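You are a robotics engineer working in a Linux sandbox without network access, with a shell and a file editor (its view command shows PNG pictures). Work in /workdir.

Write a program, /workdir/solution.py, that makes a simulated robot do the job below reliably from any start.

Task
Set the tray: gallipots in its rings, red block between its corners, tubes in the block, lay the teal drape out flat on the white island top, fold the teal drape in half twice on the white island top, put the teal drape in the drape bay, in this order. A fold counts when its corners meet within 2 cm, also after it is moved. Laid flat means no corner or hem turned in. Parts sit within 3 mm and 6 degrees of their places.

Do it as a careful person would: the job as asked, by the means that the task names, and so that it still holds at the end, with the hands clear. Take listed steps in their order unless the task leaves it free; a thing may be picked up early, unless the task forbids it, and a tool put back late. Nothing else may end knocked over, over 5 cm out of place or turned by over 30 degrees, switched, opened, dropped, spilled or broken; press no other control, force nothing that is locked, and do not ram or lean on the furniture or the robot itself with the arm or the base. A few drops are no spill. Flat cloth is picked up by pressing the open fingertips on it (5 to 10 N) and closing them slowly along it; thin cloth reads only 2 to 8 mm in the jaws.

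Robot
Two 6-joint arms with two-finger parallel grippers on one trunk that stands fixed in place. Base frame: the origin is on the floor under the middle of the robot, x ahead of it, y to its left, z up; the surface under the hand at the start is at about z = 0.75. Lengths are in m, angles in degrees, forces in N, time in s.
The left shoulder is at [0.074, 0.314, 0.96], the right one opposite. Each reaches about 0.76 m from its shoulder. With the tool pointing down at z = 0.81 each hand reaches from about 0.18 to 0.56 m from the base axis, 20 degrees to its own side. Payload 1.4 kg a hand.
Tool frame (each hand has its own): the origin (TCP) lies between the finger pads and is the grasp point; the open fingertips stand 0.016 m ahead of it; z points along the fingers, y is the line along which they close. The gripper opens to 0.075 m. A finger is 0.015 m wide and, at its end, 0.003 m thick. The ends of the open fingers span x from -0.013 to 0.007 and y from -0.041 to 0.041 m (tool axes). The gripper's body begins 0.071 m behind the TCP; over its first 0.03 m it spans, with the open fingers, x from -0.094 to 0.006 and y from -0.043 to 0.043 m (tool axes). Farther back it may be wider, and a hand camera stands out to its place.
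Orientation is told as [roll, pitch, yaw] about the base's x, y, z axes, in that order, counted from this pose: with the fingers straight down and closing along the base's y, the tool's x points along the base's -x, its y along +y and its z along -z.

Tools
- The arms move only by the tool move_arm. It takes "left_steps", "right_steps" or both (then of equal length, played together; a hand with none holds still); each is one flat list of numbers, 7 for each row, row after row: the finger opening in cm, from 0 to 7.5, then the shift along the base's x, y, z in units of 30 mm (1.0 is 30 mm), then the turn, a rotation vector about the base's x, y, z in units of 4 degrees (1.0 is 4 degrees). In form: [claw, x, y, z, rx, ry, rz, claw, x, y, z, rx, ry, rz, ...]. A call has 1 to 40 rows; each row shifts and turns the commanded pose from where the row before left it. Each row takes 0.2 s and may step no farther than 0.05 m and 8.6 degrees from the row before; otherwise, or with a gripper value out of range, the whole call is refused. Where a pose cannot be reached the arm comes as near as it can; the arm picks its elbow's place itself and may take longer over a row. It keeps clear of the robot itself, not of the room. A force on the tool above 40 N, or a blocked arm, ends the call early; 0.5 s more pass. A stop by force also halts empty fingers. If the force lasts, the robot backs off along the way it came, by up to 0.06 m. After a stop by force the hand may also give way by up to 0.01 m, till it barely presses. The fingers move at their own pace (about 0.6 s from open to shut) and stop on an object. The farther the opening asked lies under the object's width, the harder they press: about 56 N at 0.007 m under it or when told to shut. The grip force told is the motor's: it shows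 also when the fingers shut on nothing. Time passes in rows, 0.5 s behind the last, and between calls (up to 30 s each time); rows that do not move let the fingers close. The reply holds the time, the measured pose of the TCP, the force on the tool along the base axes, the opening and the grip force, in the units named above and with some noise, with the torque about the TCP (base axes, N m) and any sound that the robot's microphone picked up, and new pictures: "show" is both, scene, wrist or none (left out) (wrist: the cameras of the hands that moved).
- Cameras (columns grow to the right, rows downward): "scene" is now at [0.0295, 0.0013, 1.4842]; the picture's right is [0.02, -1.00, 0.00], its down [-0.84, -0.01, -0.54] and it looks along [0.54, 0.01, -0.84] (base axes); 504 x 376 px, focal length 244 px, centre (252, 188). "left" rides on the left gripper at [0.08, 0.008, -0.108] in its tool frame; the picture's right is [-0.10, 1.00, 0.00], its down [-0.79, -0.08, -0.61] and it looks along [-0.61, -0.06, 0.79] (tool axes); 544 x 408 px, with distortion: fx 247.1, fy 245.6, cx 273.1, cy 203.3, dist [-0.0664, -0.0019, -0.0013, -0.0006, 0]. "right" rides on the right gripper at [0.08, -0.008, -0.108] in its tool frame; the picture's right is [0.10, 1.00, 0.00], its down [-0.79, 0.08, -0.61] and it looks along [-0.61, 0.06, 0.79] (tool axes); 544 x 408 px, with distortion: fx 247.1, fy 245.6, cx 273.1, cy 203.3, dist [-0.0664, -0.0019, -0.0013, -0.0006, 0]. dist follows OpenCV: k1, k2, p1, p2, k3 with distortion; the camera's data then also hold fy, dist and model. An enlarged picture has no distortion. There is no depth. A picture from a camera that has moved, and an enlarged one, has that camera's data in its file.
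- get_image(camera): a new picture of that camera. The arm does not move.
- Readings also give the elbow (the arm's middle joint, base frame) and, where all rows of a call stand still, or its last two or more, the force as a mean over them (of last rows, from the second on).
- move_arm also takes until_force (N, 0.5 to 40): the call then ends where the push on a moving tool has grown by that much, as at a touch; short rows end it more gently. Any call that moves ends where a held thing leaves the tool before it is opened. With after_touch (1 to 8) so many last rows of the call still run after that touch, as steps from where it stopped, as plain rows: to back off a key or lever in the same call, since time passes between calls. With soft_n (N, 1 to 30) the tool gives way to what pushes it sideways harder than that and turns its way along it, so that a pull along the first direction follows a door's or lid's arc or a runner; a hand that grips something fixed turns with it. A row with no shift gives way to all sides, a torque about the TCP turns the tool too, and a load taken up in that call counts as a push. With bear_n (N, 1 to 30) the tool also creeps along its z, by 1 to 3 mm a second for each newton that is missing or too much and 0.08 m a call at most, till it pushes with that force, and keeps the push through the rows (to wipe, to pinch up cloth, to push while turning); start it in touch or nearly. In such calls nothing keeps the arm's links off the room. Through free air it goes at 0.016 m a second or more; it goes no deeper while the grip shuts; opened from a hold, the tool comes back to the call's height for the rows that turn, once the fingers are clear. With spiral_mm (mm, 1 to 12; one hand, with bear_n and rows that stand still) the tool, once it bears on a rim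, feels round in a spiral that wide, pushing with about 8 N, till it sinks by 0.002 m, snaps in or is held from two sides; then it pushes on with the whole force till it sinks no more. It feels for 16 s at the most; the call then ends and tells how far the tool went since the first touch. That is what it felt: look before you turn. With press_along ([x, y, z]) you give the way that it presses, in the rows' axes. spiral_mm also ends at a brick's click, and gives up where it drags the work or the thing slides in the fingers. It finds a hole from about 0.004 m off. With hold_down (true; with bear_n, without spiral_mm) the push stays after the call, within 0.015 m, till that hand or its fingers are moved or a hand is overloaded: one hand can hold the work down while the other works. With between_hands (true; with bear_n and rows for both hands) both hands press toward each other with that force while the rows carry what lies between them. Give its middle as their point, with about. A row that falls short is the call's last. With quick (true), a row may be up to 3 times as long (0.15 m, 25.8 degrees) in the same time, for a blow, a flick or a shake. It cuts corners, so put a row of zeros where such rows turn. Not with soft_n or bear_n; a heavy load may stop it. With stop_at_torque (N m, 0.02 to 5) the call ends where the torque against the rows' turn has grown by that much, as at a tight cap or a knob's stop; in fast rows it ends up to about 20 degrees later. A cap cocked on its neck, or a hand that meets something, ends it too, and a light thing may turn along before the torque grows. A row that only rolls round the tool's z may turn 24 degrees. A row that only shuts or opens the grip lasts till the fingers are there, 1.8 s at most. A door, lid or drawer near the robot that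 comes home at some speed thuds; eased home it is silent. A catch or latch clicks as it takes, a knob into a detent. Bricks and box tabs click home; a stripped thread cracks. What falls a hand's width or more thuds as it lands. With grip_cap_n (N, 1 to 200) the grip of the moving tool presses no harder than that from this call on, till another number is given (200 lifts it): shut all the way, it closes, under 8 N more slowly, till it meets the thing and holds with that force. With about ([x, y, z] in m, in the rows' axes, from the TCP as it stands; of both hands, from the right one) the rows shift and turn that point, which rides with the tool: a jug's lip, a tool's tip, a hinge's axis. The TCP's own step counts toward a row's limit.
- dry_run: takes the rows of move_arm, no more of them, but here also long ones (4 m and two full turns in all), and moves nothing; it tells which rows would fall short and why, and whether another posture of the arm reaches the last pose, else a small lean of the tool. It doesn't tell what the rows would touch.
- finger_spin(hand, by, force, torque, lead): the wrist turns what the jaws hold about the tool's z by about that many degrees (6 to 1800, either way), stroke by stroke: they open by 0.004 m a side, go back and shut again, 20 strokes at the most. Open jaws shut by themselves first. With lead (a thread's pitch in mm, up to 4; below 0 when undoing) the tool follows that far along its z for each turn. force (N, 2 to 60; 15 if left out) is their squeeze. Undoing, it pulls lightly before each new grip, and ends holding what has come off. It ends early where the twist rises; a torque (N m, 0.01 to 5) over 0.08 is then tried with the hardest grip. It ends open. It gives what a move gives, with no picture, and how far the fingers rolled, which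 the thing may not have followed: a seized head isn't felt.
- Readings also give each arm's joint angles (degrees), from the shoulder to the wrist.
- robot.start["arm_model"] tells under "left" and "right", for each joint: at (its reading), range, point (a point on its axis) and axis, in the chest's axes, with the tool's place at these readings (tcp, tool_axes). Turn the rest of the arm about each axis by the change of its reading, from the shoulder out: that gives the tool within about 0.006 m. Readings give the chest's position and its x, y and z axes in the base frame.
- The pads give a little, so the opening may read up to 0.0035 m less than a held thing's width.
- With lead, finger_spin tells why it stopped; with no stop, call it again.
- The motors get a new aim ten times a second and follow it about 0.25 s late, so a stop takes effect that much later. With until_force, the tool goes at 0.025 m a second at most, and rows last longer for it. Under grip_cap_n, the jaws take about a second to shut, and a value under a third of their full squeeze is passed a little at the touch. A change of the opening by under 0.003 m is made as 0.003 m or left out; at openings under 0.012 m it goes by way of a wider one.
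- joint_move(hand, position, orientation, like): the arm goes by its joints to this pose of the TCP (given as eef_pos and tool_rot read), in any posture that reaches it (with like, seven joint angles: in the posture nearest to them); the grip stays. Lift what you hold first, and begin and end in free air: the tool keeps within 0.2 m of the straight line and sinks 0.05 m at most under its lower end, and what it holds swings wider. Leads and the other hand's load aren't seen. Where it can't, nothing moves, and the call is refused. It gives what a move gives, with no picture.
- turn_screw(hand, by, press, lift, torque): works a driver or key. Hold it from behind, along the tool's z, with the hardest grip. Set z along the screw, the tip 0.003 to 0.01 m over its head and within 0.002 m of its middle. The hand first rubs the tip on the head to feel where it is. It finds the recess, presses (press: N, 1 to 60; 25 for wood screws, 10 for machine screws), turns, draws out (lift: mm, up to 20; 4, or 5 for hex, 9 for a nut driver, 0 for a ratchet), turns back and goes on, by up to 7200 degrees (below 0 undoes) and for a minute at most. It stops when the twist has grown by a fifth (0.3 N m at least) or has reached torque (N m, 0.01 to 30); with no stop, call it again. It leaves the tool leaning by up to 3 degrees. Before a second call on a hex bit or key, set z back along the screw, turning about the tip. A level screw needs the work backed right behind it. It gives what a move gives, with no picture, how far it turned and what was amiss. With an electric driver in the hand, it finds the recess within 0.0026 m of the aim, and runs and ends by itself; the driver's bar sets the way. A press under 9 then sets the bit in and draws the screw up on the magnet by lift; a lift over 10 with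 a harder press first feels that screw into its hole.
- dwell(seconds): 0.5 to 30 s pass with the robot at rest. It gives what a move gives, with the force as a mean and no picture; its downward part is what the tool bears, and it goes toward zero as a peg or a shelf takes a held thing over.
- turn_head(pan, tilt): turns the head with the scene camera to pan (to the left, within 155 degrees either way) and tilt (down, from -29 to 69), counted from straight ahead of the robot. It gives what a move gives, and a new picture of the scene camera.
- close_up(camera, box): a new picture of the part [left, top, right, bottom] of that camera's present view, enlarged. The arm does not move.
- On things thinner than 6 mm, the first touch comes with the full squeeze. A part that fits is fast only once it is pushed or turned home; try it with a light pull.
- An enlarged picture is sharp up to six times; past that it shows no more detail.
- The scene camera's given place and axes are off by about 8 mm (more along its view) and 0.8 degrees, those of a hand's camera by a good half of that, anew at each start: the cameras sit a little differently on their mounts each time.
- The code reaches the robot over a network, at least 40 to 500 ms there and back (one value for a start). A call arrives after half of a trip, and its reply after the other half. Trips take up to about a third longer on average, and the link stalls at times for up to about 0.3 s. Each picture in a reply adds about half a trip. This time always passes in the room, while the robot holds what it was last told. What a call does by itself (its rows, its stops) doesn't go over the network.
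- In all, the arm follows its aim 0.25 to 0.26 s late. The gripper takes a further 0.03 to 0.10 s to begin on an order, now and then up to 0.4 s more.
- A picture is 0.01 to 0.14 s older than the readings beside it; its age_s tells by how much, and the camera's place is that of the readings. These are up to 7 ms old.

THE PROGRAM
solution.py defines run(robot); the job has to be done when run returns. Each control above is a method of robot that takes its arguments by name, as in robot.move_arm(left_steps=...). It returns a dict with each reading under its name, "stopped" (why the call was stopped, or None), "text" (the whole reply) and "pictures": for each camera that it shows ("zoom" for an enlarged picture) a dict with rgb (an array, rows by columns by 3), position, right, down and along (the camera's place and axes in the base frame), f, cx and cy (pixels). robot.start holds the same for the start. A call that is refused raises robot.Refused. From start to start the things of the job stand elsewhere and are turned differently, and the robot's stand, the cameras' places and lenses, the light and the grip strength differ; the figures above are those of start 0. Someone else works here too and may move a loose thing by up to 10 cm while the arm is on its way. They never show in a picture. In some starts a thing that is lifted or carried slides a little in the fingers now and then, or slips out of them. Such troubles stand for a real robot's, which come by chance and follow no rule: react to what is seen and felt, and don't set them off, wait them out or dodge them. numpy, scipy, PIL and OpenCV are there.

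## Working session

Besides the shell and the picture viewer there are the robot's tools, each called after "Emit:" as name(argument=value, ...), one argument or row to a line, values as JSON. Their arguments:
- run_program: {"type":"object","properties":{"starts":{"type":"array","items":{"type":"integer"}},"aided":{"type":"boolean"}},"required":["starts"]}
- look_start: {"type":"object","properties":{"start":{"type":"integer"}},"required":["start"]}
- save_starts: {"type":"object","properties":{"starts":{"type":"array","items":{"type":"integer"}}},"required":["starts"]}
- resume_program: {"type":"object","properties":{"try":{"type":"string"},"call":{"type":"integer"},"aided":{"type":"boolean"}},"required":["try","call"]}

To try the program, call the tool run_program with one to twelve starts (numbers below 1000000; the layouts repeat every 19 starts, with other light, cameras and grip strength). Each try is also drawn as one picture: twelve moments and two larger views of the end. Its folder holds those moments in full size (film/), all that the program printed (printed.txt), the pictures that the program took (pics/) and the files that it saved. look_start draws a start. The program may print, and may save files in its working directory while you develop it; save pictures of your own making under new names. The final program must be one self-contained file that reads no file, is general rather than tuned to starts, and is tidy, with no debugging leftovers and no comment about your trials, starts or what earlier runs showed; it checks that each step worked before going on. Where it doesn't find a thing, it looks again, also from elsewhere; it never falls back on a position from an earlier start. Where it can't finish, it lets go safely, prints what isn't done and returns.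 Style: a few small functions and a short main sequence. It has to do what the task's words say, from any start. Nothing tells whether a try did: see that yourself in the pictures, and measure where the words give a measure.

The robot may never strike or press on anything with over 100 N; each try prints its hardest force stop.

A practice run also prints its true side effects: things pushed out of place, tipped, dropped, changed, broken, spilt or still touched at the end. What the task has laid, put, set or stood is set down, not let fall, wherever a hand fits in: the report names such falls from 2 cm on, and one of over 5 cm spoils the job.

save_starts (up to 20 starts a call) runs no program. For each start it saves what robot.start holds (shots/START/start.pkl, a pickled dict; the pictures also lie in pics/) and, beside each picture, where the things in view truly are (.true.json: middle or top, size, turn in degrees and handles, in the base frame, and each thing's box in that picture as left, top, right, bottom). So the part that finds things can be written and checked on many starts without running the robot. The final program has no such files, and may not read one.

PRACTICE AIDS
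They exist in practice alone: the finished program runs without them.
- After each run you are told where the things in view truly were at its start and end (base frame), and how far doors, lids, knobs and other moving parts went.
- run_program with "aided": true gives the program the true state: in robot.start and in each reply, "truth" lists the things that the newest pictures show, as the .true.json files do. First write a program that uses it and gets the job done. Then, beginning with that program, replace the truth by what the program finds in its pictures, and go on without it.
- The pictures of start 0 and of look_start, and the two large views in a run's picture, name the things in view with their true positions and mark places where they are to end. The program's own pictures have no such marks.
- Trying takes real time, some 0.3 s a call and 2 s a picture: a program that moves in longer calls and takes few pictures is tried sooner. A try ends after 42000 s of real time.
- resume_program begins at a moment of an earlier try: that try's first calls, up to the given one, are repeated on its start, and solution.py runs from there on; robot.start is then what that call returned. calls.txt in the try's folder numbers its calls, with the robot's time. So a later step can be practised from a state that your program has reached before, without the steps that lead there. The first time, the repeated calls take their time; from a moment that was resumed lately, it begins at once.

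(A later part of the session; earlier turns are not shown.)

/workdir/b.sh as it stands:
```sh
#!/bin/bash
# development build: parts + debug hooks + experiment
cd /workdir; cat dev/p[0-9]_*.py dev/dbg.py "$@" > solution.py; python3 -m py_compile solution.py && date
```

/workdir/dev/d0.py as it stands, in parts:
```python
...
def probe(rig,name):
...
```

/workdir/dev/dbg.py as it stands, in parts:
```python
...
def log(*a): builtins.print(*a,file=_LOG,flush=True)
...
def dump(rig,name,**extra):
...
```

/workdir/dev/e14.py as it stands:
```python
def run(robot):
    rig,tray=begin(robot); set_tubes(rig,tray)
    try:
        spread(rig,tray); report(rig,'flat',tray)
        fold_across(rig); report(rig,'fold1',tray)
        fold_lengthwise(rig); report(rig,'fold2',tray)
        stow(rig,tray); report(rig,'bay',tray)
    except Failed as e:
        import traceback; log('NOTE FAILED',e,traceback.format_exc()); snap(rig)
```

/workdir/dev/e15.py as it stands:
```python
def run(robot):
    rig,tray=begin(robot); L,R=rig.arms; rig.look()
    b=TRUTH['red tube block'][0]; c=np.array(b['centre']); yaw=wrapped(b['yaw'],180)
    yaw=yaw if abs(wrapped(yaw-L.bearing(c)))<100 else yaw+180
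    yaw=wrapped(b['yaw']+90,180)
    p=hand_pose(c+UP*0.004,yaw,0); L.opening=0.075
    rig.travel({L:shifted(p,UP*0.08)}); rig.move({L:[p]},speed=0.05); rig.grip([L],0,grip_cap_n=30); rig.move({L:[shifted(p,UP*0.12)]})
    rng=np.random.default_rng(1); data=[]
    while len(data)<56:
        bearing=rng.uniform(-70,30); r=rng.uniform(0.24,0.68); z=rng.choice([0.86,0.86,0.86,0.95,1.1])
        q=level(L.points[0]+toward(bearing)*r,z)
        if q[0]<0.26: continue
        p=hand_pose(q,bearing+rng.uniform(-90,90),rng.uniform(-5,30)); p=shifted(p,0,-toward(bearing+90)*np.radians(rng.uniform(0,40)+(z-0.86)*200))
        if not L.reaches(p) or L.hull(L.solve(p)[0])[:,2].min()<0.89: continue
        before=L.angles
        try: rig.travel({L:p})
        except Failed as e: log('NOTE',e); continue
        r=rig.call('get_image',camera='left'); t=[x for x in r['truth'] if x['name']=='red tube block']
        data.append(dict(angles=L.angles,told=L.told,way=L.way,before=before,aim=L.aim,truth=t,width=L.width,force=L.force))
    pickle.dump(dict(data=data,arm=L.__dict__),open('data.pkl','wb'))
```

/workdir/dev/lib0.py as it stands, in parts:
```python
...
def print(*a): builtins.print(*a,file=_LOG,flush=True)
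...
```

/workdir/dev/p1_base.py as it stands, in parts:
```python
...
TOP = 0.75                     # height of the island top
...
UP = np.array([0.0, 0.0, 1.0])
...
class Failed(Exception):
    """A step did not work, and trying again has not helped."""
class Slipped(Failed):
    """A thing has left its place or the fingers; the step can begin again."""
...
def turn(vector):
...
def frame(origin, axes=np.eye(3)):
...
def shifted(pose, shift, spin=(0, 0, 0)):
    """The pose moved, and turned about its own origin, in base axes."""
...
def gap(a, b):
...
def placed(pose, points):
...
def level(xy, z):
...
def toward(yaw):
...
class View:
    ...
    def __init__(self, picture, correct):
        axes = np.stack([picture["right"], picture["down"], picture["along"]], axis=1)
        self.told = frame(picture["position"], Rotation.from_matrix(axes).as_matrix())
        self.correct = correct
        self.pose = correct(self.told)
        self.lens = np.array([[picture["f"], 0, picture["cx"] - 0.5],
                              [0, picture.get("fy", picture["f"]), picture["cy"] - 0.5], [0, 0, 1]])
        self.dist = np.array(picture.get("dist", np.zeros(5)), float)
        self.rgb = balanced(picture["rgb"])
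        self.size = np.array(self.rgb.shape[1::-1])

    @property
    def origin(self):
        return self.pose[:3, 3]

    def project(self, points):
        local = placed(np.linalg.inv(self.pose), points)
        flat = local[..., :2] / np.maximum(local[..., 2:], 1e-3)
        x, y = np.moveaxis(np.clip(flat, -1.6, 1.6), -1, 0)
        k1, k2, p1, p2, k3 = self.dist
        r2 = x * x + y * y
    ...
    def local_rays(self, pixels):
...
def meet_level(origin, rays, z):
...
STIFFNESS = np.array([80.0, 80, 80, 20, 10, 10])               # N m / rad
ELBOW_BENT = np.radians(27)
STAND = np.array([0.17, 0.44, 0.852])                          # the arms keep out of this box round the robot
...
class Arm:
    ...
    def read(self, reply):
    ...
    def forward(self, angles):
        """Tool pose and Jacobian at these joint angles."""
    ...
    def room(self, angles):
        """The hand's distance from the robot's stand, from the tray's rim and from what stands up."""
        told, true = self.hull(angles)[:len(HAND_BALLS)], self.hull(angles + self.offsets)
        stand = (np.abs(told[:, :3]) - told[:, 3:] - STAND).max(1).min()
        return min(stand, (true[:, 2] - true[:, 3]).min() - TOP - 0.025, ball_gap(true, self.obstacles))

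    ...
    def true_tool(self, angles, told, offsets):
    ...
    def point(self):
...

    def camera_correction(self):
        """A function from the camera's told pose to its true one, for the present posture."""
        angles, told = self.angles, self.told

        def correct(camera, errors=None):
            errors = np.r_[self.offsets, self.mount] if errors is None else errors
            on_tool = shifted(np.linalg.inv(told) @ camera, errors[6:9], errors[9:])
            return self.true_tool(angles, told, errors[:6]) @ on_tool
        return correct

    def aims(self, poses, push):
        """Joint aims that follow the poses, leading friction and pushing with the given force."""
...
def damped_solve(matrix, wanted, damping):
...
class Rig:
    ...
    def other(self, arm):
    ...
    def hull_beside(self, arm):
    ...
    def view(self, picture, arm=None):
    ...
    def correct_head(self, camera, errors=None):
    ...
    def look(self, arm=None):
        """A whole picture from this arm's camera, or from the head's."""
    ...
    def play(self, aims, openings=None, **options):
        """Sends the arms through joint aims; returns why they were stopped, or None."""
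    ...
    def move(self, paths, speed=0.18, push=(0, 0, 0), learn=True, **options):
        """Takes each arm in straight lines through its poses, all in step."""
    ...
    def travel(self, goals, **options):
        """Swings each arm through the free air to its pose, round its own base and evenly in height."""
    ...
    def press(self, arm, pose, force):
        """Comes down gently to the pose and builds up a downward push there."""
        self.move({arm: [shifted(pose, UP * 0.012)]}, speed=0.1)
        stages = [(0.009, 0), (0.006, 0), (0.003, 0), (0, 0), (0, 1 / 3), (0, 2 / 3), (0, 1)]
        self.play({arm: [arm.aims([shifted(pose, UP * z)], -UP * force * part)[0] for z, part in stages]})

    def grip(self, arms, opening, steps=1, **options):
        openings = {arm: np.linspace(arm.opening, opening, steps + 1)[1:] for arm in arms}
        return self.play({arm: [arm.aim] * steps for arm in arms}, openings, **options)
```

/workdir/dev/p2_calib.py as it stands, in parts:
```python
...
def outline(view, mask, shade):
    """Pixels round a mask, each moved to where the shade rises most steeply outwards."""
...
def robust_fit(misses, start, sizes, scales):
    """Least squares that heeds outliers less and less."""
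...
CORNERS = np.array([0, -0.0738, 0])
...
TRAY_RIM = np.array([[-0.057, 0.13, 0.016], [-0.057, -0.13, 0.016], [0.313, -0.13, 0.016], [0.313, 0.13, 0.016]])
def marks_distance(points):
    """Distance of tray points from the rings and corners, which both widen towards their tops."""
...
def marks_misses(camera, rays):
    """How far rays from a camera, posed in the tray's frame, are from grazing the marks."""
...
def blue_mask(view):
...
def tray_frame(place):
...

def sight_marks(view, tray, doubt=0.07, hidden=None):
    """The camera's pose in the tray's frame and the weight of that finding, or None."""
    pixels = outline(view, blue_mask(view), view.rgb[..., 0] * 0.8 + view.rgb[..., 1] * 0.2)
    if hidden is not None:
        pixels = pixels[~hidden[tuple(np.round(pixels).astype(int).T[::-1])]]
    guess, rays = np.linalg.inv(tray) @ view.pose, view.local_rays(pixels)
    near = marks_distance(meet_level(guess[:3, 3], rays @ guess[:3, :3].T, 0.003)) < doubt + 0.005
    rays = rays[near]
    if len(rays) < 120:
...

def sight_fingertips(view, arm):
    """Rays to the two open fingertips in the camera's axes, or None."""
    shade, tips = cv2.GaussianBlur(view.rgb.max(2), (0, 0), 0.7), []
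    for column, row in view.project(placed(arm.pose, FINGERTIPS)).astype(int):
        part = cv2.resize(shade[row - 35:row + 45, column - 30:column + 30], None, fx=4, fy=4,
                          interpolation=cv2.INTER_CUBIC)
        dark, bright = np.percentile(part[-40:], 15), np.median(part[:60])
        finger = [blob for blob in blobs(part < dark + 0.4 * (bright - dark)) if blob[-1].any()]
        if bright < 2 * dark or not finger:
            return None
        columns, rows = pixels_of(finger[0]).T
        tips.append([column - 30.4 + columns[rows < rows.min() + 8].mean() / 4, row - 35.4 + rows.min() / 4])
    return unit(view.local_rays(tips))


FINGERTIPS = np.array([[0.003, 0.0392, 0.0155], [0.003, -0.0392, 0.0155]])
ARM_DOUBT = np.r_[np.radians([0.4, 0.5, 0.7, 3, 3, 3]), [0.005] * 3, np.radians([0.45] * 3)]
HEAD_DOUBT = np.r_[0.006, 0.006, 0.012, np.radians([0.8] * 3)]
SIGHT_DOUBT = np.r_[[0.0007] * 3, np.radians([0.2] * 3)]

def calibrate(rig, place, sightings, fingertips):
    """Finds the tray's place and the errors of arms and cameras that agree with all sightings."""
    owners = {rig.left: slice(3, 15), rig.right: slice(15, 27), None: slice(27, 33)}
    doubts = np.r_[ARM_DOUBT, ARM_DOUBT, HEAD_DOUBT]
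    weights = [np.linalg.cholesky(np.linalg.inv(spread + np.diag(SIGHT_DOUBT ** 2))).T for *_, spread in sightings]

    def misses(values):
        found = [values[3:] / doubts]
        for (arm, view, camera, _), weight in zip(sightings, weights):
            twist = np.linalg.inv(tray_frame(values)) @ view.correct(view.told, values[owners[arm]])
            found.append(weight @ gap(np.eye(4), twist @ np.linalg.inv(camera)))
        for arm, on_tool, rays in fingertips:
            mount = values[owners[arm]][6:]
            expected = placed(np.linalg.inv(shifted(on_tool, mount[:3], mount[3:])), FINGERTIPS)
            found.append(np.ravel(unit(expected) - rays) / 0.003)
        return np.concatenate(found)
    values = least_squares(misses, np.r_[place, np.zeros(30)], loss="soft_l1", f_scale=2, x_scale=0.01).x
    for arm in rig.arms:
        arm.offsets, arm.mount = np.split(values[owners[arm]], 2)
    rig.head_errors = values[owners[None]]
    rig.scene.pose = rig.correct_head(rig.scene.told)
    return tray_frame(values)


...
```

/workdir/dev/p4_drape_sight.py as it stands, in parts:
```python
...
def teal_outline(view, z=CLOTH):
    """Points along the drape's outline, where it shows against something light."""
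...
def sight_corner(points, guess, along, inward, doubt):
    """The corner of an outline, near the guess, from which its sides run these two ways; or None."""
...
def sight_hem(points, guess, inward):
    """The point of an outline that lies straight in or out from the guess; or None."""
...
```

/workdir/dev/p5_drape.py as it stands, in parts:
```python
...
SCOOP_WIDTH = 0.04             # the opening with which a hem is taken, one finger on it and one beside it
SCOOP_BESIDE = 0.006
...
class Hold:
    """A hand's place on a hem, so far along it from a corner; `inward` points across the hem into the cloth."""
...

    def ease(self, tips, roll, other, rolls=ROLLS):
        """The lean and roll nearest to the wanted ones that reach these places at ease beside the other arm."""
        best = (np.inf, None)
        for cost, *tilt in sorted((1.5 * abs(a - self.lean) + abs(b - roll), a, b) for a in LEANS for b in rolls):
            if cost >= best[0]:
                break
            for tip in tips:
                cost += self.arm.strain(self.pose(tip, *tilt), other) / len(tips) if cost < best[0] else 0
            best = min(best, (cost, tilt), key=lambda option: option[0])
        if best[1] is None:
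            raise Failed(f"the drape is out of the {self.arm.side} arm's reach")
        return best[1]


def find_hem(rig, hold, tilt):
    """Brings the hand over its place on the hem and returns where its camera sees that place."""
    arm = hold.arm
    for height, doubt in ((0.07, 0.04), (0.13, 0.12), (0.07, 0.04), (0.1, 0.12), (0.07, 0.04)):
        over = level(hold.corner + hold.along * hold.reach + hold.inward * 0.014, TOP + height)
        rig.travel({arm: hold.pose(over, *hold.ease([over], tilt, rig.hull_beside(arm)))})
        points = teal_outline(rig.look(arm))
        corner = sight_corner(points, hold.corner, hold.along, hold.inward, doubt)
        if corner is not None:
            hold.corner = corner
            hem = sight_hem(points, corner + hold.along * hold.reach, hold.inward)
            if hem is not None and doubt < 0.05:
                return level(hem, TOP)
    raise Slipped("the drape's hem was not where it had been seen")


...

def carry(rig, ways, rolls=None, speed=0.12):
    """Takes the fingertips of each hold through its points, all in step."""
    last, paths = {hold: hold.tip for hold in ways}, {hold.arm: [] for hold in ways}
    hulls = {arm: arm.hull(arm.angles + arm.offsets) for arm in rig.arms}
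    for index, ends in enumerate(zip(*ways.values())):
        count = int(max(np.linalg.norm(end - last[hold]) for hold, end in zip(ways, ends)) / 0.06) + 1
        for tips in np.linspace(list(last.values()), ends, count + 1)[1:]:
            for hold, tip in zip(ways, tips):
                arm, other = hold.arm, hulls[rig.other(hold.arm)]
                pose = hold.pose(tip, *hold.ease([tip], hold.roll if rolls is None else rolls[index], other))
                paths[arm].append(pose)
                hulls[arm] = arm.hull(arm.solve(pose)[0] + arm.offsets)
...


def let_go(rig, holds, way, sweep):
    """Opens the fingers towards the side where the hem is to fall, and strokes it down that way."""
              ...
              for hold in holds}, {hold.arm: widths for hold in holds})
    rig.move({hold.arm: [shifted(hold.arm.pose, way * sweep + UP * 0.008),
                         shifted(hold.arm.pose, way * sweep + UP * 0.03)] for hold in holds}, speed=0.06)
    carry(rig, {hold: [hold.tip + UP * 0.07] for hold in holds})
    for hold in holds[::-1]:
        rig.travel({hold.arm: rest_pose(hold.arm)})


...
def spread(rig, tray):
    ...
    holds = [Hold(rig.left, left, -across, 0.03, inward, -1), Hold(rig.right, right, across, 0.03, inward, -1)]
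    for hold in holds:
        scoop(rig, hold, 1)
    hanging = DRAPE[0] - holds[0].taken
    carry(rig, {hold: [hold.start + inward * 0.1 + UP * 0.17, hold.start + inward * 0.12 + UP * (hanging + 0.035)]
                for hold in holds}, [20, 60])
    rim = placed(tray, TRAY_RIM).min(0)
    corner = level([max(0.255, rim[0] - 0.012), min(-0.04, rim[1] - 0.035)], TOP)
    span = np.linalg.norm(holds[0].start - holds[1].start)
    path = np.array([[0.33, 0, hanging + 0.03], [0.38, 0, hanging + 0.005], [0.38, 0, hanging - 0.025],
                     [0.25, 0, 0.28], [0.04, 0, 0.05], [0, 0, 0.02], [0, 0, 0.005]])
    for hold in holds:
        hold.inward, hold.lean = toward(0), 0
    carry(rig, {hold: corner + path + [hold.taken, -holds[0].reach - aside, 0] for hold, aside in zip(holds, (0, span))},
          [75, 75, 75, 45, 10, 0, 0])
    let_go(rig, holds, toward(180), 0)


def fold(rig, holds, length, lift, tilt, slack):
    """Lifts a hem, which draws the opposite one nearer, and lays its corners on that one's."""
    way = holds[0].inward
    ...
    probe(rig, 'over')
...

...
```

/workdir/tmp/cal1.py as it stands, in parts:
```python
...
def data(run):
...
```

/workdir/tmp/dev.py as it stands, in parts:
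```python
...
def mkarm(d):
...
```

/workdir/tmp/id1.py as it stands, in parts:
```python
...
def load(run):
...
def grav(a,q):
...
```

View /workdir/tmp/m.png

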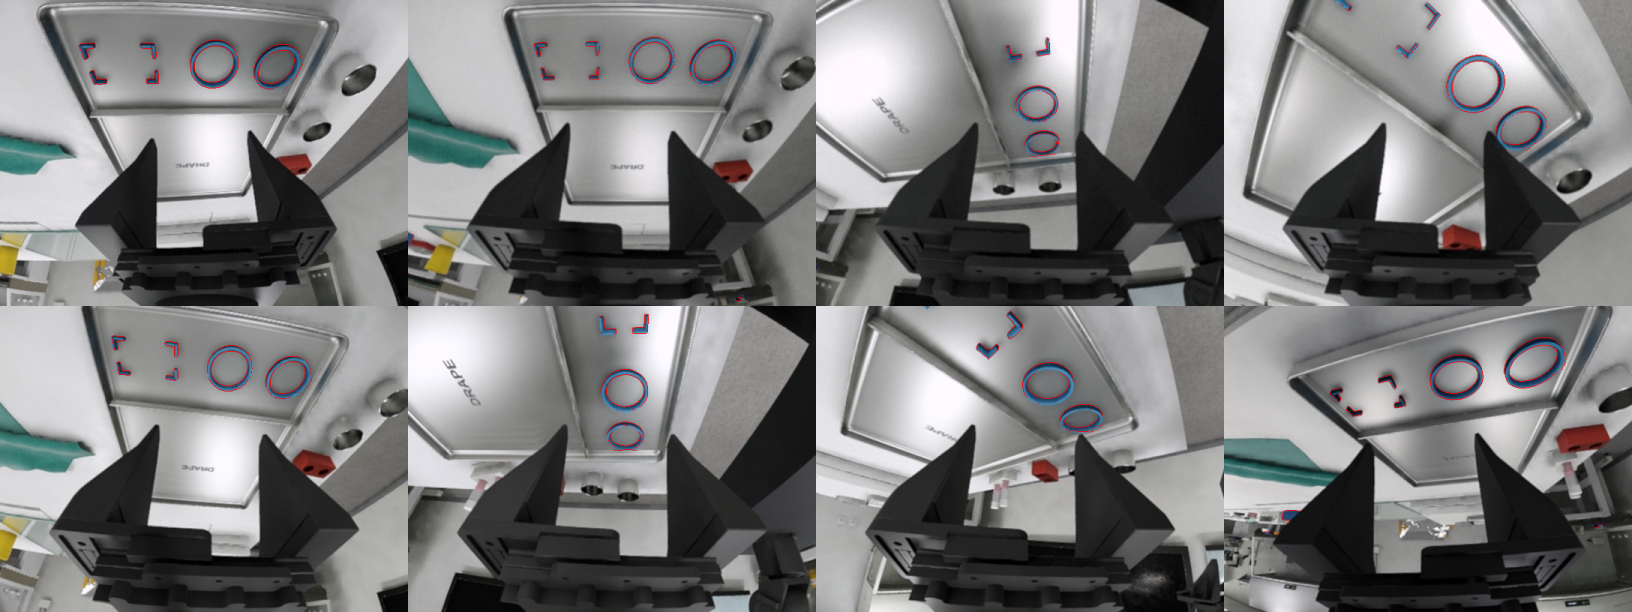

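```bash
cd /workdir && python3 - <<'E'
p='/workdir/dev/p2_calib.py'; s=open(p).read()
a=s.index("def sight_marks("); b=s.index("def sight_fingertips(")
s=s[:a]+'''def sight_marks(view, tray, doubt=0.06, hidden=None):
    """The camera's pose in the tray's frame and the covariance of that finding, or None."""
    pixels = outline(view, blue_mask(view), view.rgb[..., 0] * 0.8 + view.rgb[..., 1] * 0.2)
    if hidden is not None:
        pixels = pixels[~hidden[tuple(np.round(pixels).astype(int).T[::-1])]]
    guess, rays = np.linalg.inv(tray) @ view.pose, view.local_rays(pixels)
    points = meet_level(guess[:3, 3], rays @ guess[:3, :3].T, 0.003)
    near = marks_distance(points) < doubt + 0.005
    rays, points = rays[near], points[near][::1 + near.sum() // 100]
    if len(rays) < 120:
        return None

    def camera(twist):
        return frame(twist[:3], turn(twist[3:])) @ guess

    def misses(twist, skip, stiffness):
        pose = camera(twist)
        return np.r_[marks_misses(pose, rays[::skip]) * guess[2, 3] / pose[2, 3], twist[2:] * [4, 1, 1, 1] * stiffness]

    def mismatch(twist):
        return np.clip(marks_distance(points @ turn(twist[3:]).T + twist[:3]), 0, 0.006).sum()
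    shifts, starts = np.arange(-doubt, doubt + 1e-6, 0.005), []
    for start in sorted((np.array([x, y, 0, 0, 0, yaw * doubt]) for x in shifts for y in shifts for yaw in (-1.2, 0, 1.2)),
                        key=mismatch):
        if len(starts) < 3 and all(np.linalg.norm((start - other)[:2]) > 0.012 for other in starts):
            starts.append(start)
    sizes = [0.002] * 3 + [0.02] * 3
    rough = min((robust_fit(lambda twist: misses(twist, 4, 0.002 / doubt), start, sizes, [0.006, 0.002])
                 for start in starts), key=lambda fit: fit.cost)
    fit = robust_fit(lambda twist: misses(twist, 1, 0.0003 / doubt), rough.x, sizes, [0.001, 0.0004])
    if np.percentile(np.abs(fit.fun), 70) > 0.0007 or np.linalg.norm(fit.x[3:]) > 0.17 or abs(fit.x[2]) > 0.03:
        return None
    return camera(fit.x), np.linalg.inv(fit.jac.T @ fit.jac + 1e-9 * np.eye(6)) * 0.0008 ** 2


'''+s[b:]
open(p,'w').write(s)
E
rm -f tmp/sight_*.pkl; cat > tmp/t1.py <<'E'
__name__='x'; exec(open('/workdir/tmp/cal1.py').read())
import time
for run in ['033_start14','033_start9','033_start5','033_start17']:
    t=time.time(); D=data(run); T=tray_frame([D['true'][0]-0.128,D['true'][1],0]); print(run,round(time.time()-t,1))
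    for s in D['s']:
        if not s['seen']: print(s['n'],s['side'],'none'); continue
        if not s['side']: continue
        a=mkarm(s['arm']); tool=T@s['seen'][0]@np.linalg.inv(s['told'])@a.told; g=gap(a.told,tool)
        print('  ',s['side'],np.degrees(a.angles).round(),(g[:3]*1000).round(1),np.degrees(g[3:]).round(1),np.degrees(np.sqrt(np.diag(s['seen'][1])))[3:].round(2))
E
python3 tmp/t1.py
```

```text
033_start14 4.7
   left [ 45.  20. 103.  48.  86. -25.] [ 7.3 18.6 -1. ] [ 4.3 -0.3  0.7] [0.27 0.78 0.11]
   left [41. 41. 86. 53. 90. 10.] [ 3.8 15.6  0.8] [ 3.9  0.1 -0. ] [0.16 0.71 0.07]
   left [ 43.  18. 110.  43. 102.  52.] [-0.5 16.6 -2.7] [ 4.  -0.1  0.5] [0.13 0.36 0.08]
   left [ 46.   7. 130.  16.  97.  14.] [ 4.  19.9 -6.9] [4.1 0.1 1.4] [0.09 0.25 0.09]
   right [54. 41. 70. 63. 98. 54.] [ 5.2 -8.2 -6.4] [-0.1  0.7 -4.7] [0.17 0.47 0.08]
   right [53. 70. 31. 79. 90. 14.] [ 6.7 -3.4 -7.3] [-1.3  0.2 -4.7] [0.19 0.49 0.06]
   right [ 56.  38.  81.  48.  84. -22.] [ 5.3 -1.5 -6.3] [-1.5  1.2 -4.6] [0.24 0.45 0.11]
   right [ 58.  26. 105.  22.  98.  16.] [ 7.2 -5.5 -5.5] [ 0.2  2.  -4. ] [0.11 0.27 0.1 ]
033_start9 5.5
   left [ 45.  17. 107.  47.  86. -25.] [ 1.2  0.2 -1.9] [-1.2 -2.5 -3.9] [0.24 0.69 0.13]
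   left [41. 38. 90. 51. 90. 11.] [-2.2  0.1 -2.2] [-1.2 -1.7 -4.2] [0.16 0.67 0.07]
   left [ 43.  15. 113.  42. 102.  52.] [-5.8 -0.1 -1.2] [ 0.1 -1.9 -3.9] [0.14 0.32 0.09]
   left [ 45.   5. 133.  16.  97.  14.] [-1.7  1.5  0.3] [ 0.8 -2.5 -3.4] [0.1  0.23 0.1 ]
   right [55. 42. 67. 65. 98. 55.] [ 7.5 -2.1 -5.2] [-0.7 -2.2  1.5] [0.17 0.44 0.08]
   right [55. 59. 50. 67. 91. 15.] [ 9.7  4.9 -7.3] [-0.4 -1.7  1.8] [0.19 0.53 0.08]
   right [ 57.  39.  78.  49.  84. -22.] [ 7.  10.6 -6.2] [ 0.  -2.1  1.4] [0.21 0.47 0.08]
   right [ 59.  28. 103.  23.  99.  17.] [10.2  4.  -2.2] [-0.8 -1.8  1.5] [0.16 0.28 0.12]
   right [ 61.  28.  89.  48. 103.  39.] [ 8.2  1.8 -2.9] [-0.9 -2.2  1.5] [0.16 0.36 0.11]
033_start5 4.0
   left [ 18.   9. 117.  46.  85. -33.] [ 5.5  3.1 -8.9] [-1.5  0.2  2.6] [0.23 0.64 0.11]
   left [ 15.  30. 104.  46.  90.   4.] [  5.7   4.2 -10.8] [-0.6 -0.6  2.7] [0.1  0.35 0.04]
   left [ 16.   7. 124.  39. 101.  44.] [ 3.3 10.7 -9. ] [-1.2 -1.6  2.6] [0.12 0.3  0.08]
   left [ 18.  -5. 143.  14.  93.   5.] [ 9.   6.  -6.5] [-1.9  0.1  1.9] [0.1  0.19 0.1 ]
   right [ 68.  57.  45.  65. 117.  61.] [ 0.5 -2.6 -7.5] [-0.1 -0.  -2.2] [0.14 0.22 0.16]
   right [60. 59. 50. 48. 97. 16.] [-2.  -4.  -7.5] [-0.7  0.1 -2.2] [0.1  0.28 0.09]
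   right [ 58.  54.  55.  46.  79. -22.] [-1.3 -4.7 -9.4] [-1.4  0.1 -2.1] [0.11 0.32 0.06]
   right [64. 63. 40. 50. 99. 18.] [ 0.1 -4.6 -8.7] [-0.7 -0.  -2.3] [0.1  0.23 0.09]
033_start17 5.0
   left [ 27.   1. 125.  45.  85. -30.] [ 2.8  4.3 -1.3] [1.7 0.9 0.8] [0.22 0.69 0.1 ]
   left [ 23.  23. 114.  42.  90.   6.] [ 2.9  2.8 -0.3] [1.5 0.3 0.3] [0.11 0.45 0.05]
   left [ 25.  -1. 132.  39. 101.  47.] [ 1.4  5.9 -1.2] [ 1.  -0.5  0.4] [0.14 0.38 0.09]
   left [ 27. -14. 150.  16.  95.   8.] [ 4.6  5.1 -2.2] [1.4 1.5 1. ] [0.1  0.21 0.1 ]
   right [ 68.  54.  48.  68. 109.  61.] [-6.7 14.9  6. ] [2.1 1.  1.6] [0.2  0.35 0.17]
   right [63. 64. 41. 60. 95. 17.] [-12.7  12.1   6. ] [ 2.3 -1.1  1.9] [0.2  0.37 0.12]
   right [ 64.  59.  44.  60.  83. -20.] [-10.1   6.9   4.2] [ 2.4 -0.9  1.6] [0.24 0.52 0.09]
   right [ 67.  49.  68.  38. 100.  19.] [-10.4   9.9   5.3] [2.  0.1 1.9] [0.21 0.32 0.16]
   right [ 68.  56.  40.  69. 104.  41.] [-8.1 13.3  6.3] [2.2 0.8 1.6] [0.18 0.36 0.13]
```

```bash
cd /workdir
sed -i "s/yaw=wrapped(b\['yaw'\]+90,180)/yaw=wrapped(b['yaw']+90,180)-90/; s/p=hand_pose(c+UP\*0.004,yaw,0); L.opening=0.075/p=hand_pose(c+UP*0.004,yaw,0); L.opening=0.06/" dev/e15.py && ./b.sh dev/d0.py dev/e15.py
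```

```text
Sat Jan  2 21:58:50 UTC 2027
```

Emit:
run_program(
  starts=[14,17,20],
  aided=true,
)

```text
start 14: the program ran to its end; ended at 319 s after 138 calls; force stops 0; side effects: et block is still touched; picture: runs/035_start14/film.png
truly, at the start (base frame, m): steel gallipot middle [0.297, 0.261, 0.765], turned -72.0 degrees; steel gallipot middle [0.381, 0.255, 0.765], turned 105.0 degrees; red tube block middle [0.491, 0.275, 0.764], turned -83.0 degrees; flushing tube middle [0.564, 0.294, 0.794], turned -93.0 degrees; flushing tube middle [0.608, 0.292, 0.794], turned -93.0 degrees; teal drape middle [0.379, -0.332, 0.756], its own corners [[0.26, -0.202, 0.751], [0.279, -0.554, 0.751], [0.473, -0.445, 0.751], [0.458, -0.109, 0.751]], 47% lying open; white island top top [0.475, -0.265, 0.75], turned -90.0 degrees; drape bay top [0.486, 0.08, 0.754], turned -90.0 degrees; transfer tray middle [0.428, 0.08, 0.76], turned -90.0 degrees; island labels drawer middle [0.36, 0.015, 0.617], slid to 0.0 (shut 0.0, open 0.361); white tube stand middle [0.586, 0.293, 0.763], turned -93.0 degrees
truly, at the end (base frame, m): steel gallipot middle [0.297, 0.261, 0.765], turned -72.0 degrees; steel gallipot middle [0.381, 0.255, 0.765], turned 105.0 degrees; red tube block middle [0.713, 0.316, 1.074], turned -107.0 degrees; flushing tube middle [0.563, 0.296, 0.794], turned -83.0 degrees; flushing tube middle [0.608, 0.292, 0.794], turned -93.0 degrees; teal drape middle [0.379, -0.332, 0.756], its own corners [[0.26, -0.202, 0.751], [0.279, -0.554, 0.751], [0.473, -0.445, 0.751], [0.458, -0.109, 0.751]], 47% lying open; white island top top [0.475, -0.265, 0.75], turned -90.0 degrees; drape bay top [0.486, 0.08, 0.754], turned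 -90.0 degrees; white tube stand middle [0.586, 0.293, 0.763], turned -93.0 degrees; island denuding drawer middle [0.36, -0.595, 0.617], slid to 0.0 (shut 0.0, open 0.361)
truly, parts that move: island labels drawer slides from 0 (shut) to 361 (open) mm: 0 at the start, 0 to 0 on the way, 0 at the end; island denuding drawer slides from 0 (shut) to 361 (open) mm: 0 at the start, 0 to 0 on the way, 0 at the end; island fourth cable flap turns from 0 (shut) to 95 (open) degrees: -0 at the start, -0 to -0 on the way, -0 at the end

start 17: the program ran to its end; ended at 282 s after 138 calls; force stops 0; side effects: et block is still touched; picture: runs/035_start17/film.png
truly, at the start (base frame, m): steel gallipot middle [0.27, 0.384, 0.765], turned -102.0 degrees; steel gallipot middle [0.338, 0.396, 0.765], turned 77.0 degrees; red tube block middle [0.433, 0.363, 0.764], turned -89.0 degrees; flushing tube middle [0.504, 0.361, 0.794], turned -74.0 degrees; flushing tube middle [0.546, 0.373, 0.794], turned -74.0 degrees; teal drape middle [0.376, -0.252, 0.756], its own corners [[0.3, -0.092, 0.751], [0.216, -0.435, 0.751], [0.434, -0.387, 0.751], [0.516, -0.061, 0.751]], 48% lying open; white island top top [0.475, -0.165, 0.75], turned -90.0 degrees; drape bay top [0.486, 0.18, 0.754], turned -90.0 degrees; transfer tray middle [0.428, 0.18, 0.76], turned -90.0 degrees; white tube stand middle [0.525, 0.367, 0.763], turned -74.0 degrees; island labels drawer middle [0.36, 0.115, 0.617], slid to 0.0 (shut 0.0, open 0.361)
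truly, at the end (base frame, m): steel gallipot middle [0.27, 0.384, 0.765], turned -102.0 degrees; steel gallipot middle [0.338, 0.396, 0.765], turned 77.0 degrees; red tube block middle [0.709, 0.313, 1.068], turned -111.0 degrees; flushing tube middle [0.466, 0.346, 0.794], turned -46.0 degrees; flushing tube middle [0.503, 0.37, 0.794], turned -46.0 degrees; teal drape middle [0.376, -0.252, 0.756], its own corners [[0.3, -0.092, 0.751], [0.216, -0.435, 0.751], [0.434, -0.387, 0.751], [0.516, -0.061, 0.751]], 48% lying open; white island top top [0.475, -0.165, 0.75], turned -90.0 degrees; drape bay top [0.486, 0.18, 0.754], turned -90.0 degrees; island denuding drawer middle [0.36, -0.495, 0.617], slid to 0.0 (shut 0.0, open 0.361); white tube stand middle [0.484, 0.358, 0.763], turned -58.0 degrees; yellow carry incubator lid middle [0.329, -0.905, 0.913], turned to -0.0 degrees (shut 0.0, open 95.0); yellow carry incubator middle [0.34, -0.905, 0.838], turned 90.0 degrees; transfer tray middle [0.428, 0.18, 0.76], turned -90.0 degrees
truly, parts that move: island labels drawer slides from 0 (shut) to 361 (open) mm: 0 at the start, 0 to 0 on the way, 0 at the end; island denuding drawer slides from 0 (shut) to 361 (open) mm: 0 at the start, 0 to 0 on the way, 0 at the end; yellow carry incubator lid turns from 0 (shut) to 95 (open) degrees: -0 at the start, -0 to -0 on the way, -0 at the end; island tissue drawer slides from 0 (shut) to 361 (open) mm: 0 at the start, 0 to 0 on the way, 0 at the end; island fourth cable flap turns from 0 (shut) to 95 (open) degrees: -0 at the start, -0 to -0 on the way, -0 at the end; yellow carry incubator power switch turns from -11 (shut) to 11 (open) degrees: -11 at the start, -11 to -11 on the way, -11 at the end

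start 20: the program ran to its end; ended at 338 s after 138 calls; force stops 0; side effects: et stand tipped; et block is still touched; picture: runs/035_start20/film.png
truly, at the start (base frame, m): steel gallipot middle [0.282, 0.377, 0.765], turned 84.0 degrees; steel gallipot middle [0.344, 0.351, 0.765], turned -84.0 degrees; red tube block middle [0.429, 0.376, 0.764], turned -93.0 degrees; flushing tube middle [0.496, 0.386, 0.794], turned -88.0 degrees; flushing tube middle [0.54, 0.387, 0.794], turned -88.0 degrees; teal drape middle [0.413, -0.225, 0.756], its own corners [[0.325, -0.072, 0.751], [0.269, -0.42, 0.751], [0.482, -0.356, 0.751], [0.538, -0.023, 0.752]], 47% lying open; white island top top [0.475, -0.165, 0.75], turned -90.0 degrees; drape bay top [0.486, 0.18, 0.754], turned -90.0 degrees; transfer tray middle [0.428, 0.18, 0.76], turned -90.0 degrees; white tube stand middle [0.518, 0.387, 0.763], turned -88.0 degrees; island labels drawer middle [0.36, 0.115, 0.617], slid to 0.0 (shut 0.0, open 0.361)
truly, at the end (base frame, m): steel gallipot middle [0.282, 0.377, 0.765], turned 84.0 degrees; steel gallipot middle [0.344, 0.351, 0.765], turned -84.0 degrees; red tube block middle [0.708, 0.32, 1.071], turned -83.0 degrees; flushing tube middle [0.485, 0.307, 0.778], turned -168.0 degrees; flushing tube middle [0.53, 0.307, 0.778], turned -161.0 degrees; teal drape middle [0.413, -0.225, 0.756], its own corners [[0.325, -0.072, 0.751], [0.269, -0.42, 0.751], [0.482, -0.356, 0.751], [0.538, -0.023, 0.752]], 47% lying open; white island top top [0.475, -0.165, 0.75], turned -90.0 degrees; drape bay top [0.486, 0.18, 0.754], turned -90.0 degrees; white tube stand middle [0.512, 0.341, 0.776], turned 85.0 degrees; island denuding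 drawer middle [0.36, -0.495, 0.617], slid to 0.0 (shut 0.0, open 0.361); yellow carry incubator lid middle [0.329, -0.905, 0.913], turned to -0.0 degrees (shut 0.0, open 95.0); yellow carry incubator middle [0.34, -0.905, 0.838], turned 90.0 degrees; transfer tray middle [0.428, 0.18, 0.76], turned -90.0 degrees
truly, parts that move: island labels drawer slides from 0 (shut) to 361 (open) mm: 0 at the start, 0 to 0 on the way, 0 at the end; island denuding drawer slides from 0 (shut) to 361 (open) mm: 0 at the start, 0 to 0 on the way, 0 at the end; yellow carry incubator lid turns from 0 (shut) to 95 (open) degrees: -0 at the start, -0 to -0 on the way, -0 at the end; island tissue drawer slides from 0 (shut) to 361 (open) mm: 0 at the start, 0 to 0 on the way, 0 at the end; island fourth cable flap turns from 0 (shut) to 95 (open) degrees: -0 at the start, -0 to -0 on the way, -0 at the end
```

```bash
cd /workdir && cat > tmp/id2.py <<'E'
__name__='x'; exec(open('/workdir/tmp/id1.py').read())
def fit2(a,d,cols,show=True):
    G=np.array([grav(a,x['angles']) for x in d]); W=np.array([x['way'] for x in d]); Y=np.array([x['truth'][0]['centre'] for x in d]); Q=np.array([x['angles'] for x in d])
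    F={'o':np.ones_like(G),'f':G,'w':W,'s':Q-Q.mean(0),'g':np.tanh(G/np.array([1,1,0.5,0.1,0.03,0.02]))}
    def res(p):
        dq=np.zeros_like(Q)
        for v,c in zip(p[3:],cols): dq[:,int(c[1])-1]+=v*F[c[0]][:,int(c[1])-1]
        r=np.array([placed(a.true_tool(x['angles'],x['told'],np.radians(e)),p[:3]/1000) for x,e in zip(d,dq)])-Y
        return np.r_[r.ravel()*1000,p[3:]*0.1]
    f=least_squares(res,np.zeros(3+len(cols)),loss='soft_l1'); r=f.fun[:3*len(d)].reshape(-1,3)
    print('  mad',(np.median(np.abs(r),0)*1.48).round(2),f.x[:3].round(1),' '.join(f'{c}={v:.2f}' for c,v in zip(cols,f.x[3:])))
    return r
O=['o1','o2','o3','o4','o5']
for run in ['034_start9','035_start14','035_start17','035_start20']:
    a,d=load(run); print(run,'cal',np.degrees(a.offsets).round(2))
    for c in (O,O+['f2'],O+['f2','f3','f4','s1'],O+['f2','f3','f4','s1','s2','s3','s4','s5','w1','w5','g5']): fit2(a,d,c)
E
python3 tmp/id2.py; grep -h "^tray" runs/035*/log.txt
```

```text
034_start9 cal [ 0.47 -0.25  0.63 -2.35  0.11 -4.16]
  mad [2.22 2.61 2.56] [-9.5  1.8 -1.1] o1=-0.07 o2=0.18 o3=0.25 o4=-1.09 o5=-1.74
  mad [1.69 2.75 1.27] [-8.6  2.4  2. ] o1=-0.05 o2=-1.70 o3=1.09 o4=-1.48 o5=-1.79 f2=0.11
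  mad [1.59 1.22 1.26] [-9.2  2.6  1.1] o1=-0.11 o2=-1.28 o3=0.59 o4=-0.68 o5=-2.04 f2=0.09 f3=0.07 f4=-0.71 s1=0.46
  mad [1.6  0.98 1.56] [-9.1  2.8 -2.5] o1=-0.11 o2=-0.06 o3=0.08 o4=-1.03 o5=-2.18 f2=0.05 f3=0.07 f4=-0.72 s1=0.56 s2=0.19 s3=0.38 s4=0.92 s5=1.80 w1=-0.10 w5=-0.16 g5=-0.11
035_start14 cal [-0.5  -0.05  1.15  1.72  3.23 -0.12]
  mad [4.32 5.97 6.28] [16.7 -0.  16.5] o1=0.26 o2=1.33 o3=-0.81 o4=2.22 o5=2.91
  mad [3.36 6.55 3.76] [15.7  0.2  9.5] o1=-0.11 o2=5.01 o3=-2.58 o4=2.93 o5=1.88 f2=-0.22
  mad [1.89 1.9  3.26] [17.1 -0.1 13.9] o1=0.47 o2=3.29 o3=-4.08 o4=2.33 o5=3.01 f2=-0.15 f3=0.41 f4=0.44 s1=-1.51
  mad [2.07 1.59 3.07] [16.2 -0.1 17.2] o1=0.45 o2=2.30 o3=-3.18 o4=2.39 o5=2.95 f2=-0.11 f3=0.32 f4=0.76 s1=-1.38 s2=-0.33 s3=-0.43 s4=-0.56 s5=-1.68 w1=-0.14 w5=-0.16 g5=-0.25
035_start17 cal [-1.12 -0.3   0.69  0.51  1.57  0.28]
  mad [7.12 3.84 4.63] [14.2  0.  20.5] o1=-0.08 o2=0.55 o3=0.06 o4=0.39 o5=0.27
  mad [6.23 3.72 4.64] [13.4  0.1 17.7] o1=-0.07 o2=2.23 o3=-0.95 o4=1.01 o5=0.24 f2=-0.10
  mad [5.44 3.26 4.7 ] [12.7 -0.9 15.7] o1=0.17 o2=2.83 o3=-2.64 o4=1.64 o5=1.21 f2=-0.13 f3=0.30 f4=-1.00 s1=-0.75
  mad [4.7  2.69 4.21] [10.6 -0.4 17.1] o1=0.14 o2=-0.82 o3=0.30 o4=0.90 o5=1.10 f2=0.32 f3=-0.15 f4=-0.29 s1=-0.60 s2=-3.30 s3=-0.17 s4=0.25 s5=-2.62 w1=-0.11 w5=-0.09 g5=-0.71
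035_start20 cal [-0.56 -0.56  0.83 -0.27 -0.84  1.74]
  mad [3.03 2.19 3.77] [ 0.8 -3.  20.4] o1=-0.43 o2=0.43 o3=0.16 o4=0.34 o5=-0.26
  mad [3.15 2.25 3.69] [ 0.7 -3.  19.9] o1=-0.41 o2=0.72 o3=-0.03 o4=0.48 o5=-0.22 f2=-0.02
  mad [2.77 2.16 3.47] [ 1.  -2.9 21.4] o1=-0.43 o2=0.06 o3=-0.46 o4=0.15 o5=-0.25 f2=0.02 f3=0.12 f4=0.27 s1=-0.06
  mad [2.5  1.93 3.35] [ 0.6 -2.6 21. ] o1=-0.44 o2=-1.82 o3=0.81 o4=-0.39 o5=-0.41 f2=0.27 f3=-0.06 f4=0.42 s1=0.08 s2=-1.86 s3=-0.02 s4=0.25 s5=-0.02 w1=-0.12 w5=-0.13 g5=-0.12
tray [0.2943 0.085  0.754 ] 0.6064230496581597 [0.428, 0.08, 0.76] [-0.0072  0.0031  0.0002 -0.0125 -0.0215 -0.01  ]
tray [0.2992 0.1858 0.754 ] 0.9755295672919768 [0.428, 0.18, 0.76] [ 0.0016 -0.0004  0.0066  0.013   0.001  -0.0036]
tray [0.302  0.1771 0.754 ] -0.04487562694632901 [0.428, 0.18, 0.76] [ 0.0039  0.0021 -0.0062 -0.0087  0.0031  0.0076]
```

```bash
cd /workdir
python3 - <<'E'
p='/workdir/dev/p1_base.py'; s=open(p).read()
s=s.replace('''        """The hand's distance from the robot's stand, from the tray's rim and from what stands up."""''','''        """The hand's distance from the robot's stand, from the island and from what stands on it."""''')
s=s.replace("(true[:, 2] - true[:, 3]).min() - TOP - 0.025,","(true[:, 2] - true[:, 3]).min() - TOP - 0.006,")
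s=s.replace('''    def camera_correction(self):''','''    def correct_by(self, shift):
        """Takes it that the tool truly lies shifted by so much from where it was thought to be."""
        self.offsets = self.offsets + damped_solve(self.forward(self.angles)[1], np.r_[shift, 0, 0, 0], 0.02)

    def camera_correction(self):''')
s=s.replace('''    @property
    def origin(self):''','''    def refresh(self):
        self.pose = self.correct(self.told)

    @property
    def origin(self):''')
s=s.replace('''        self.correct = correct
        self.pose = correct(self.told)
''','''        self.correct = correct
        self.refresh()
''')
s=s.replace('''        """Comes down gently to the pose and builds up a downward push there."""
''','''        """Presses on a surface that is expected at this pose; returns how much lower it was felt."""
''').replace('''for z, part in stages]})
''','''for z, part in stages]})
        lower = pose[2, 3] - arm.point[2] - force * SAG
        arm.correct_by(UP * lower)
        return lower
''').replace("ELBOW_BENT = ","SAG = 0.00015                                                  # m / N by which the arm bends unread\nELBOW_BENT = ")
open(p,'w').write(s)
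p='/workdir/dev/p2_calib.py'; s=open(p).read()
s=s.replace("    rig.scene.pose = rig.correct_head(rig.scene.told)\n","    rig.scene.refresh()\n").replace("np.radians([0.4, 0.5, 0.7, 3, 3, 3])","np.radians([0.6, 0.6, 0.8, 3, 3, 3])").replace("SIGHT_DOUBT = np.r_[[0.0007] * 3","SIGHT_DOUBT = np.r_[[0.001] * 3")
open(p,'w').write(s)
p='/workdir/dev/p5_drape.py'; s=open(p).read()
a=s.index("def find_hem("); b=s.index("def carry(")
s=s[:a]+'''def look_at_hem(rig, hold, tilt):
    """Brings the hand over its place on the hem, and returns a picture that shows the corner."""
    arm = hold.arm
    for height, doubt in ((0.07, 0.04), (0.14, 0.12), (0.07, 0.04), (0.1, 0.12), (0.07, 0.04)):
        over = level(hold.corner + hold.along * hold.reach + hold.inward * 0.014, TOP + height)
        rig.travel({arm: hold.pose(over, *hold.ease([over], tilt, rig.hull_beside(arm)))})
        view = rig.look(arm)
        if hold.sight(view, doubt) and doubt < 0.05:
            return view
    raise Slipped("the drape's hem was not where it had been seen")


def scoop(rig, hold, tilt):
    """Presses one fingertip on the cloth and sweeps the hem up against it with the other."""
    arm, widths = hold.arm, np.array([SCOOP_WIDTH, 0.033, 0.026, 0.019, 0.012, 0])
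    for _ in range(3):
        arm.opening = SCOOP_WIDTH
        view = look_at_hem(rig, hold, tilt)
        for _ in range(4):
            tips = hold.hem + np.outer(SCOOP_WIDTH - SCOOP_BESIDE - np.maximum(widths, 0.004) / 2, hold.inward)
            lean, _ = hold.ease(tips[[0, -1]], tilt, rig.hull_beside(arm), [tilt])
            poses = [hold.pose(tip, lean, tilt) for tip in tips]
            lower = rig.press(arm, poses[0], 10)
            view.refresh()
            hold.sight(view, 0.04)
            log('NOTE press', arm.side, round(lower, 4), 'lean', lean, 'off', round((hold.tip - hold.hem) @ hold.inward - 0.014, 4))
            if abs(lower) < 0.004:
                break
        if rig.play({arm: arm.aims(poses[1:], -10 * UP)}, {arm: widths[1:]}):
            rig.grip([arm], 0)
        rig.move({arm: [shifted(poses[-1], UP * 0.012)]}, speed=0.05, learn=False)
        log('NOTE scoop', arm.side, arm.width)
        if arm.width > 0.0008:
            hold.reach, hold.taken = (tips[-1] - hold.corner) @ hold.along, (tips[-1] - hold.corner) @ hold.inward
            hold.start, hold.lean = tips[-1], lean
            return
        rig.grip([arm], SCOOP_WIDTH)
        rig.move({arm: [shifted(poses[0], UP * 0.05)]})
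    raise Failed("the drape's hem could not be picked up")


'''+s[b:]
s=s.replace('''    def ease(self, tips''','''    def sight(self, view, doubt):
        """Finds the corner, and the hand's place on the hem, in a picture; tells whether both show."""
        points = teal_outline(view)
        corner = sight_corner(points, self.corner, self.along, self.inward, doubt)
        hem = None if corner is None else sight_hem(points, corner + self.along * self.reach, self.inward)
        if hem is not None:
            self.corner, self.hem = corner, level(hem, TOP)
        return hem is not None

    def ease(self, tips''')
s=s.replace('''    rig.move({hold.arm: [shifted(hold.arm.pose, way * sweep + UP * 0.008),
                         shifted(hold.arm.pose, way * sweep + UP * 0.03)] for hold in holds}, speed=0.06)
    carry(rig, {hold: [hold.tip + UP * 0.07] for hold in holds})
''','''    carry(rig, {hold: hold.tip + np.outer([sweep, sweep, 0], way) + np.outer([0.008, 0.03, 0.1], UP) for hold in holds},
          [-5, 0, 0], speed=0.07)
''')
a=s.index("    path = np.array([[0.33"); b=s.index("def fold(")
s=s[:a]+'''    for hold in holds:
        hold.inward, hold.lean = toward(0), 0
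    ends = {hold: corner + [hold.taken, -holds[0].reach - aside, 0] for hold, aside in zip(holds, (0, span))}
    carry(rig, {hold: [end + [0.3, 0, hanging + 0.04]] for hold, end in ends.items()}, [75])
    dump(rig, 'hang', tray=tray, holds=[{k: v for k, v in h.__dict__.items() if k != 'arm'} for h in holds], ends=list(ends.values()), hanging=hanging)
    lay(rig, ends, hanging)


def lay(rig, ends, hanging):
    carry(rig, {hold: [end + [0.38, 0, hanging + 0.03]] for hold, end in ends.items()}, [75])
    probe(rig, 'hang')
    path = np.array([[0.33, 0, hanging - 0.02], [0.23, 0, 0.26], [0.04, 0, 0.05]])
    carry(rig, {hold: end + path for hold, end in ends.items()}, [65, 45, 10], speed=0.23)
    probe(rig, 'laid')
    carry(rig, {hold: end + np.outer([0.02, 0.006], UP) for hold, end in ends.items()})
    let_go(rig, list(ends), toward(180), 0)


'''+s[b:]
open(p,'w').write(s)
E
cat >> dev/d0.py <<'E'
def set_tubes(rig,tray):
    rim=np.vstack([np.linspace(a,b,16) for a,b in zip(TRAY_RIM,np.roll(TRAY_RIM,1,0))])
    for a in rig.arms: a.obstacles=np.vstack([np.c_[placed(tray,rim)-UP*0.008,np.full(64,0.014)],[[*placed(tray,CORNERS+[0,s,z]),0.016] for s in(-0.015,0.015) for z in (0.072,0.05)]])
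def holds_of(rig,st):
    hs=[]
    for a,d in zip(rig.arms,st['holds']):
        h=Hold.__new__(Hold); h.__dict__.update(d); h.arm=a; hs.append(h)
    return hs
E
./b.sh dev/d0.py dev/e14.py
```

```text
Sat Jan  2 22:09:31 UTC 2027
```

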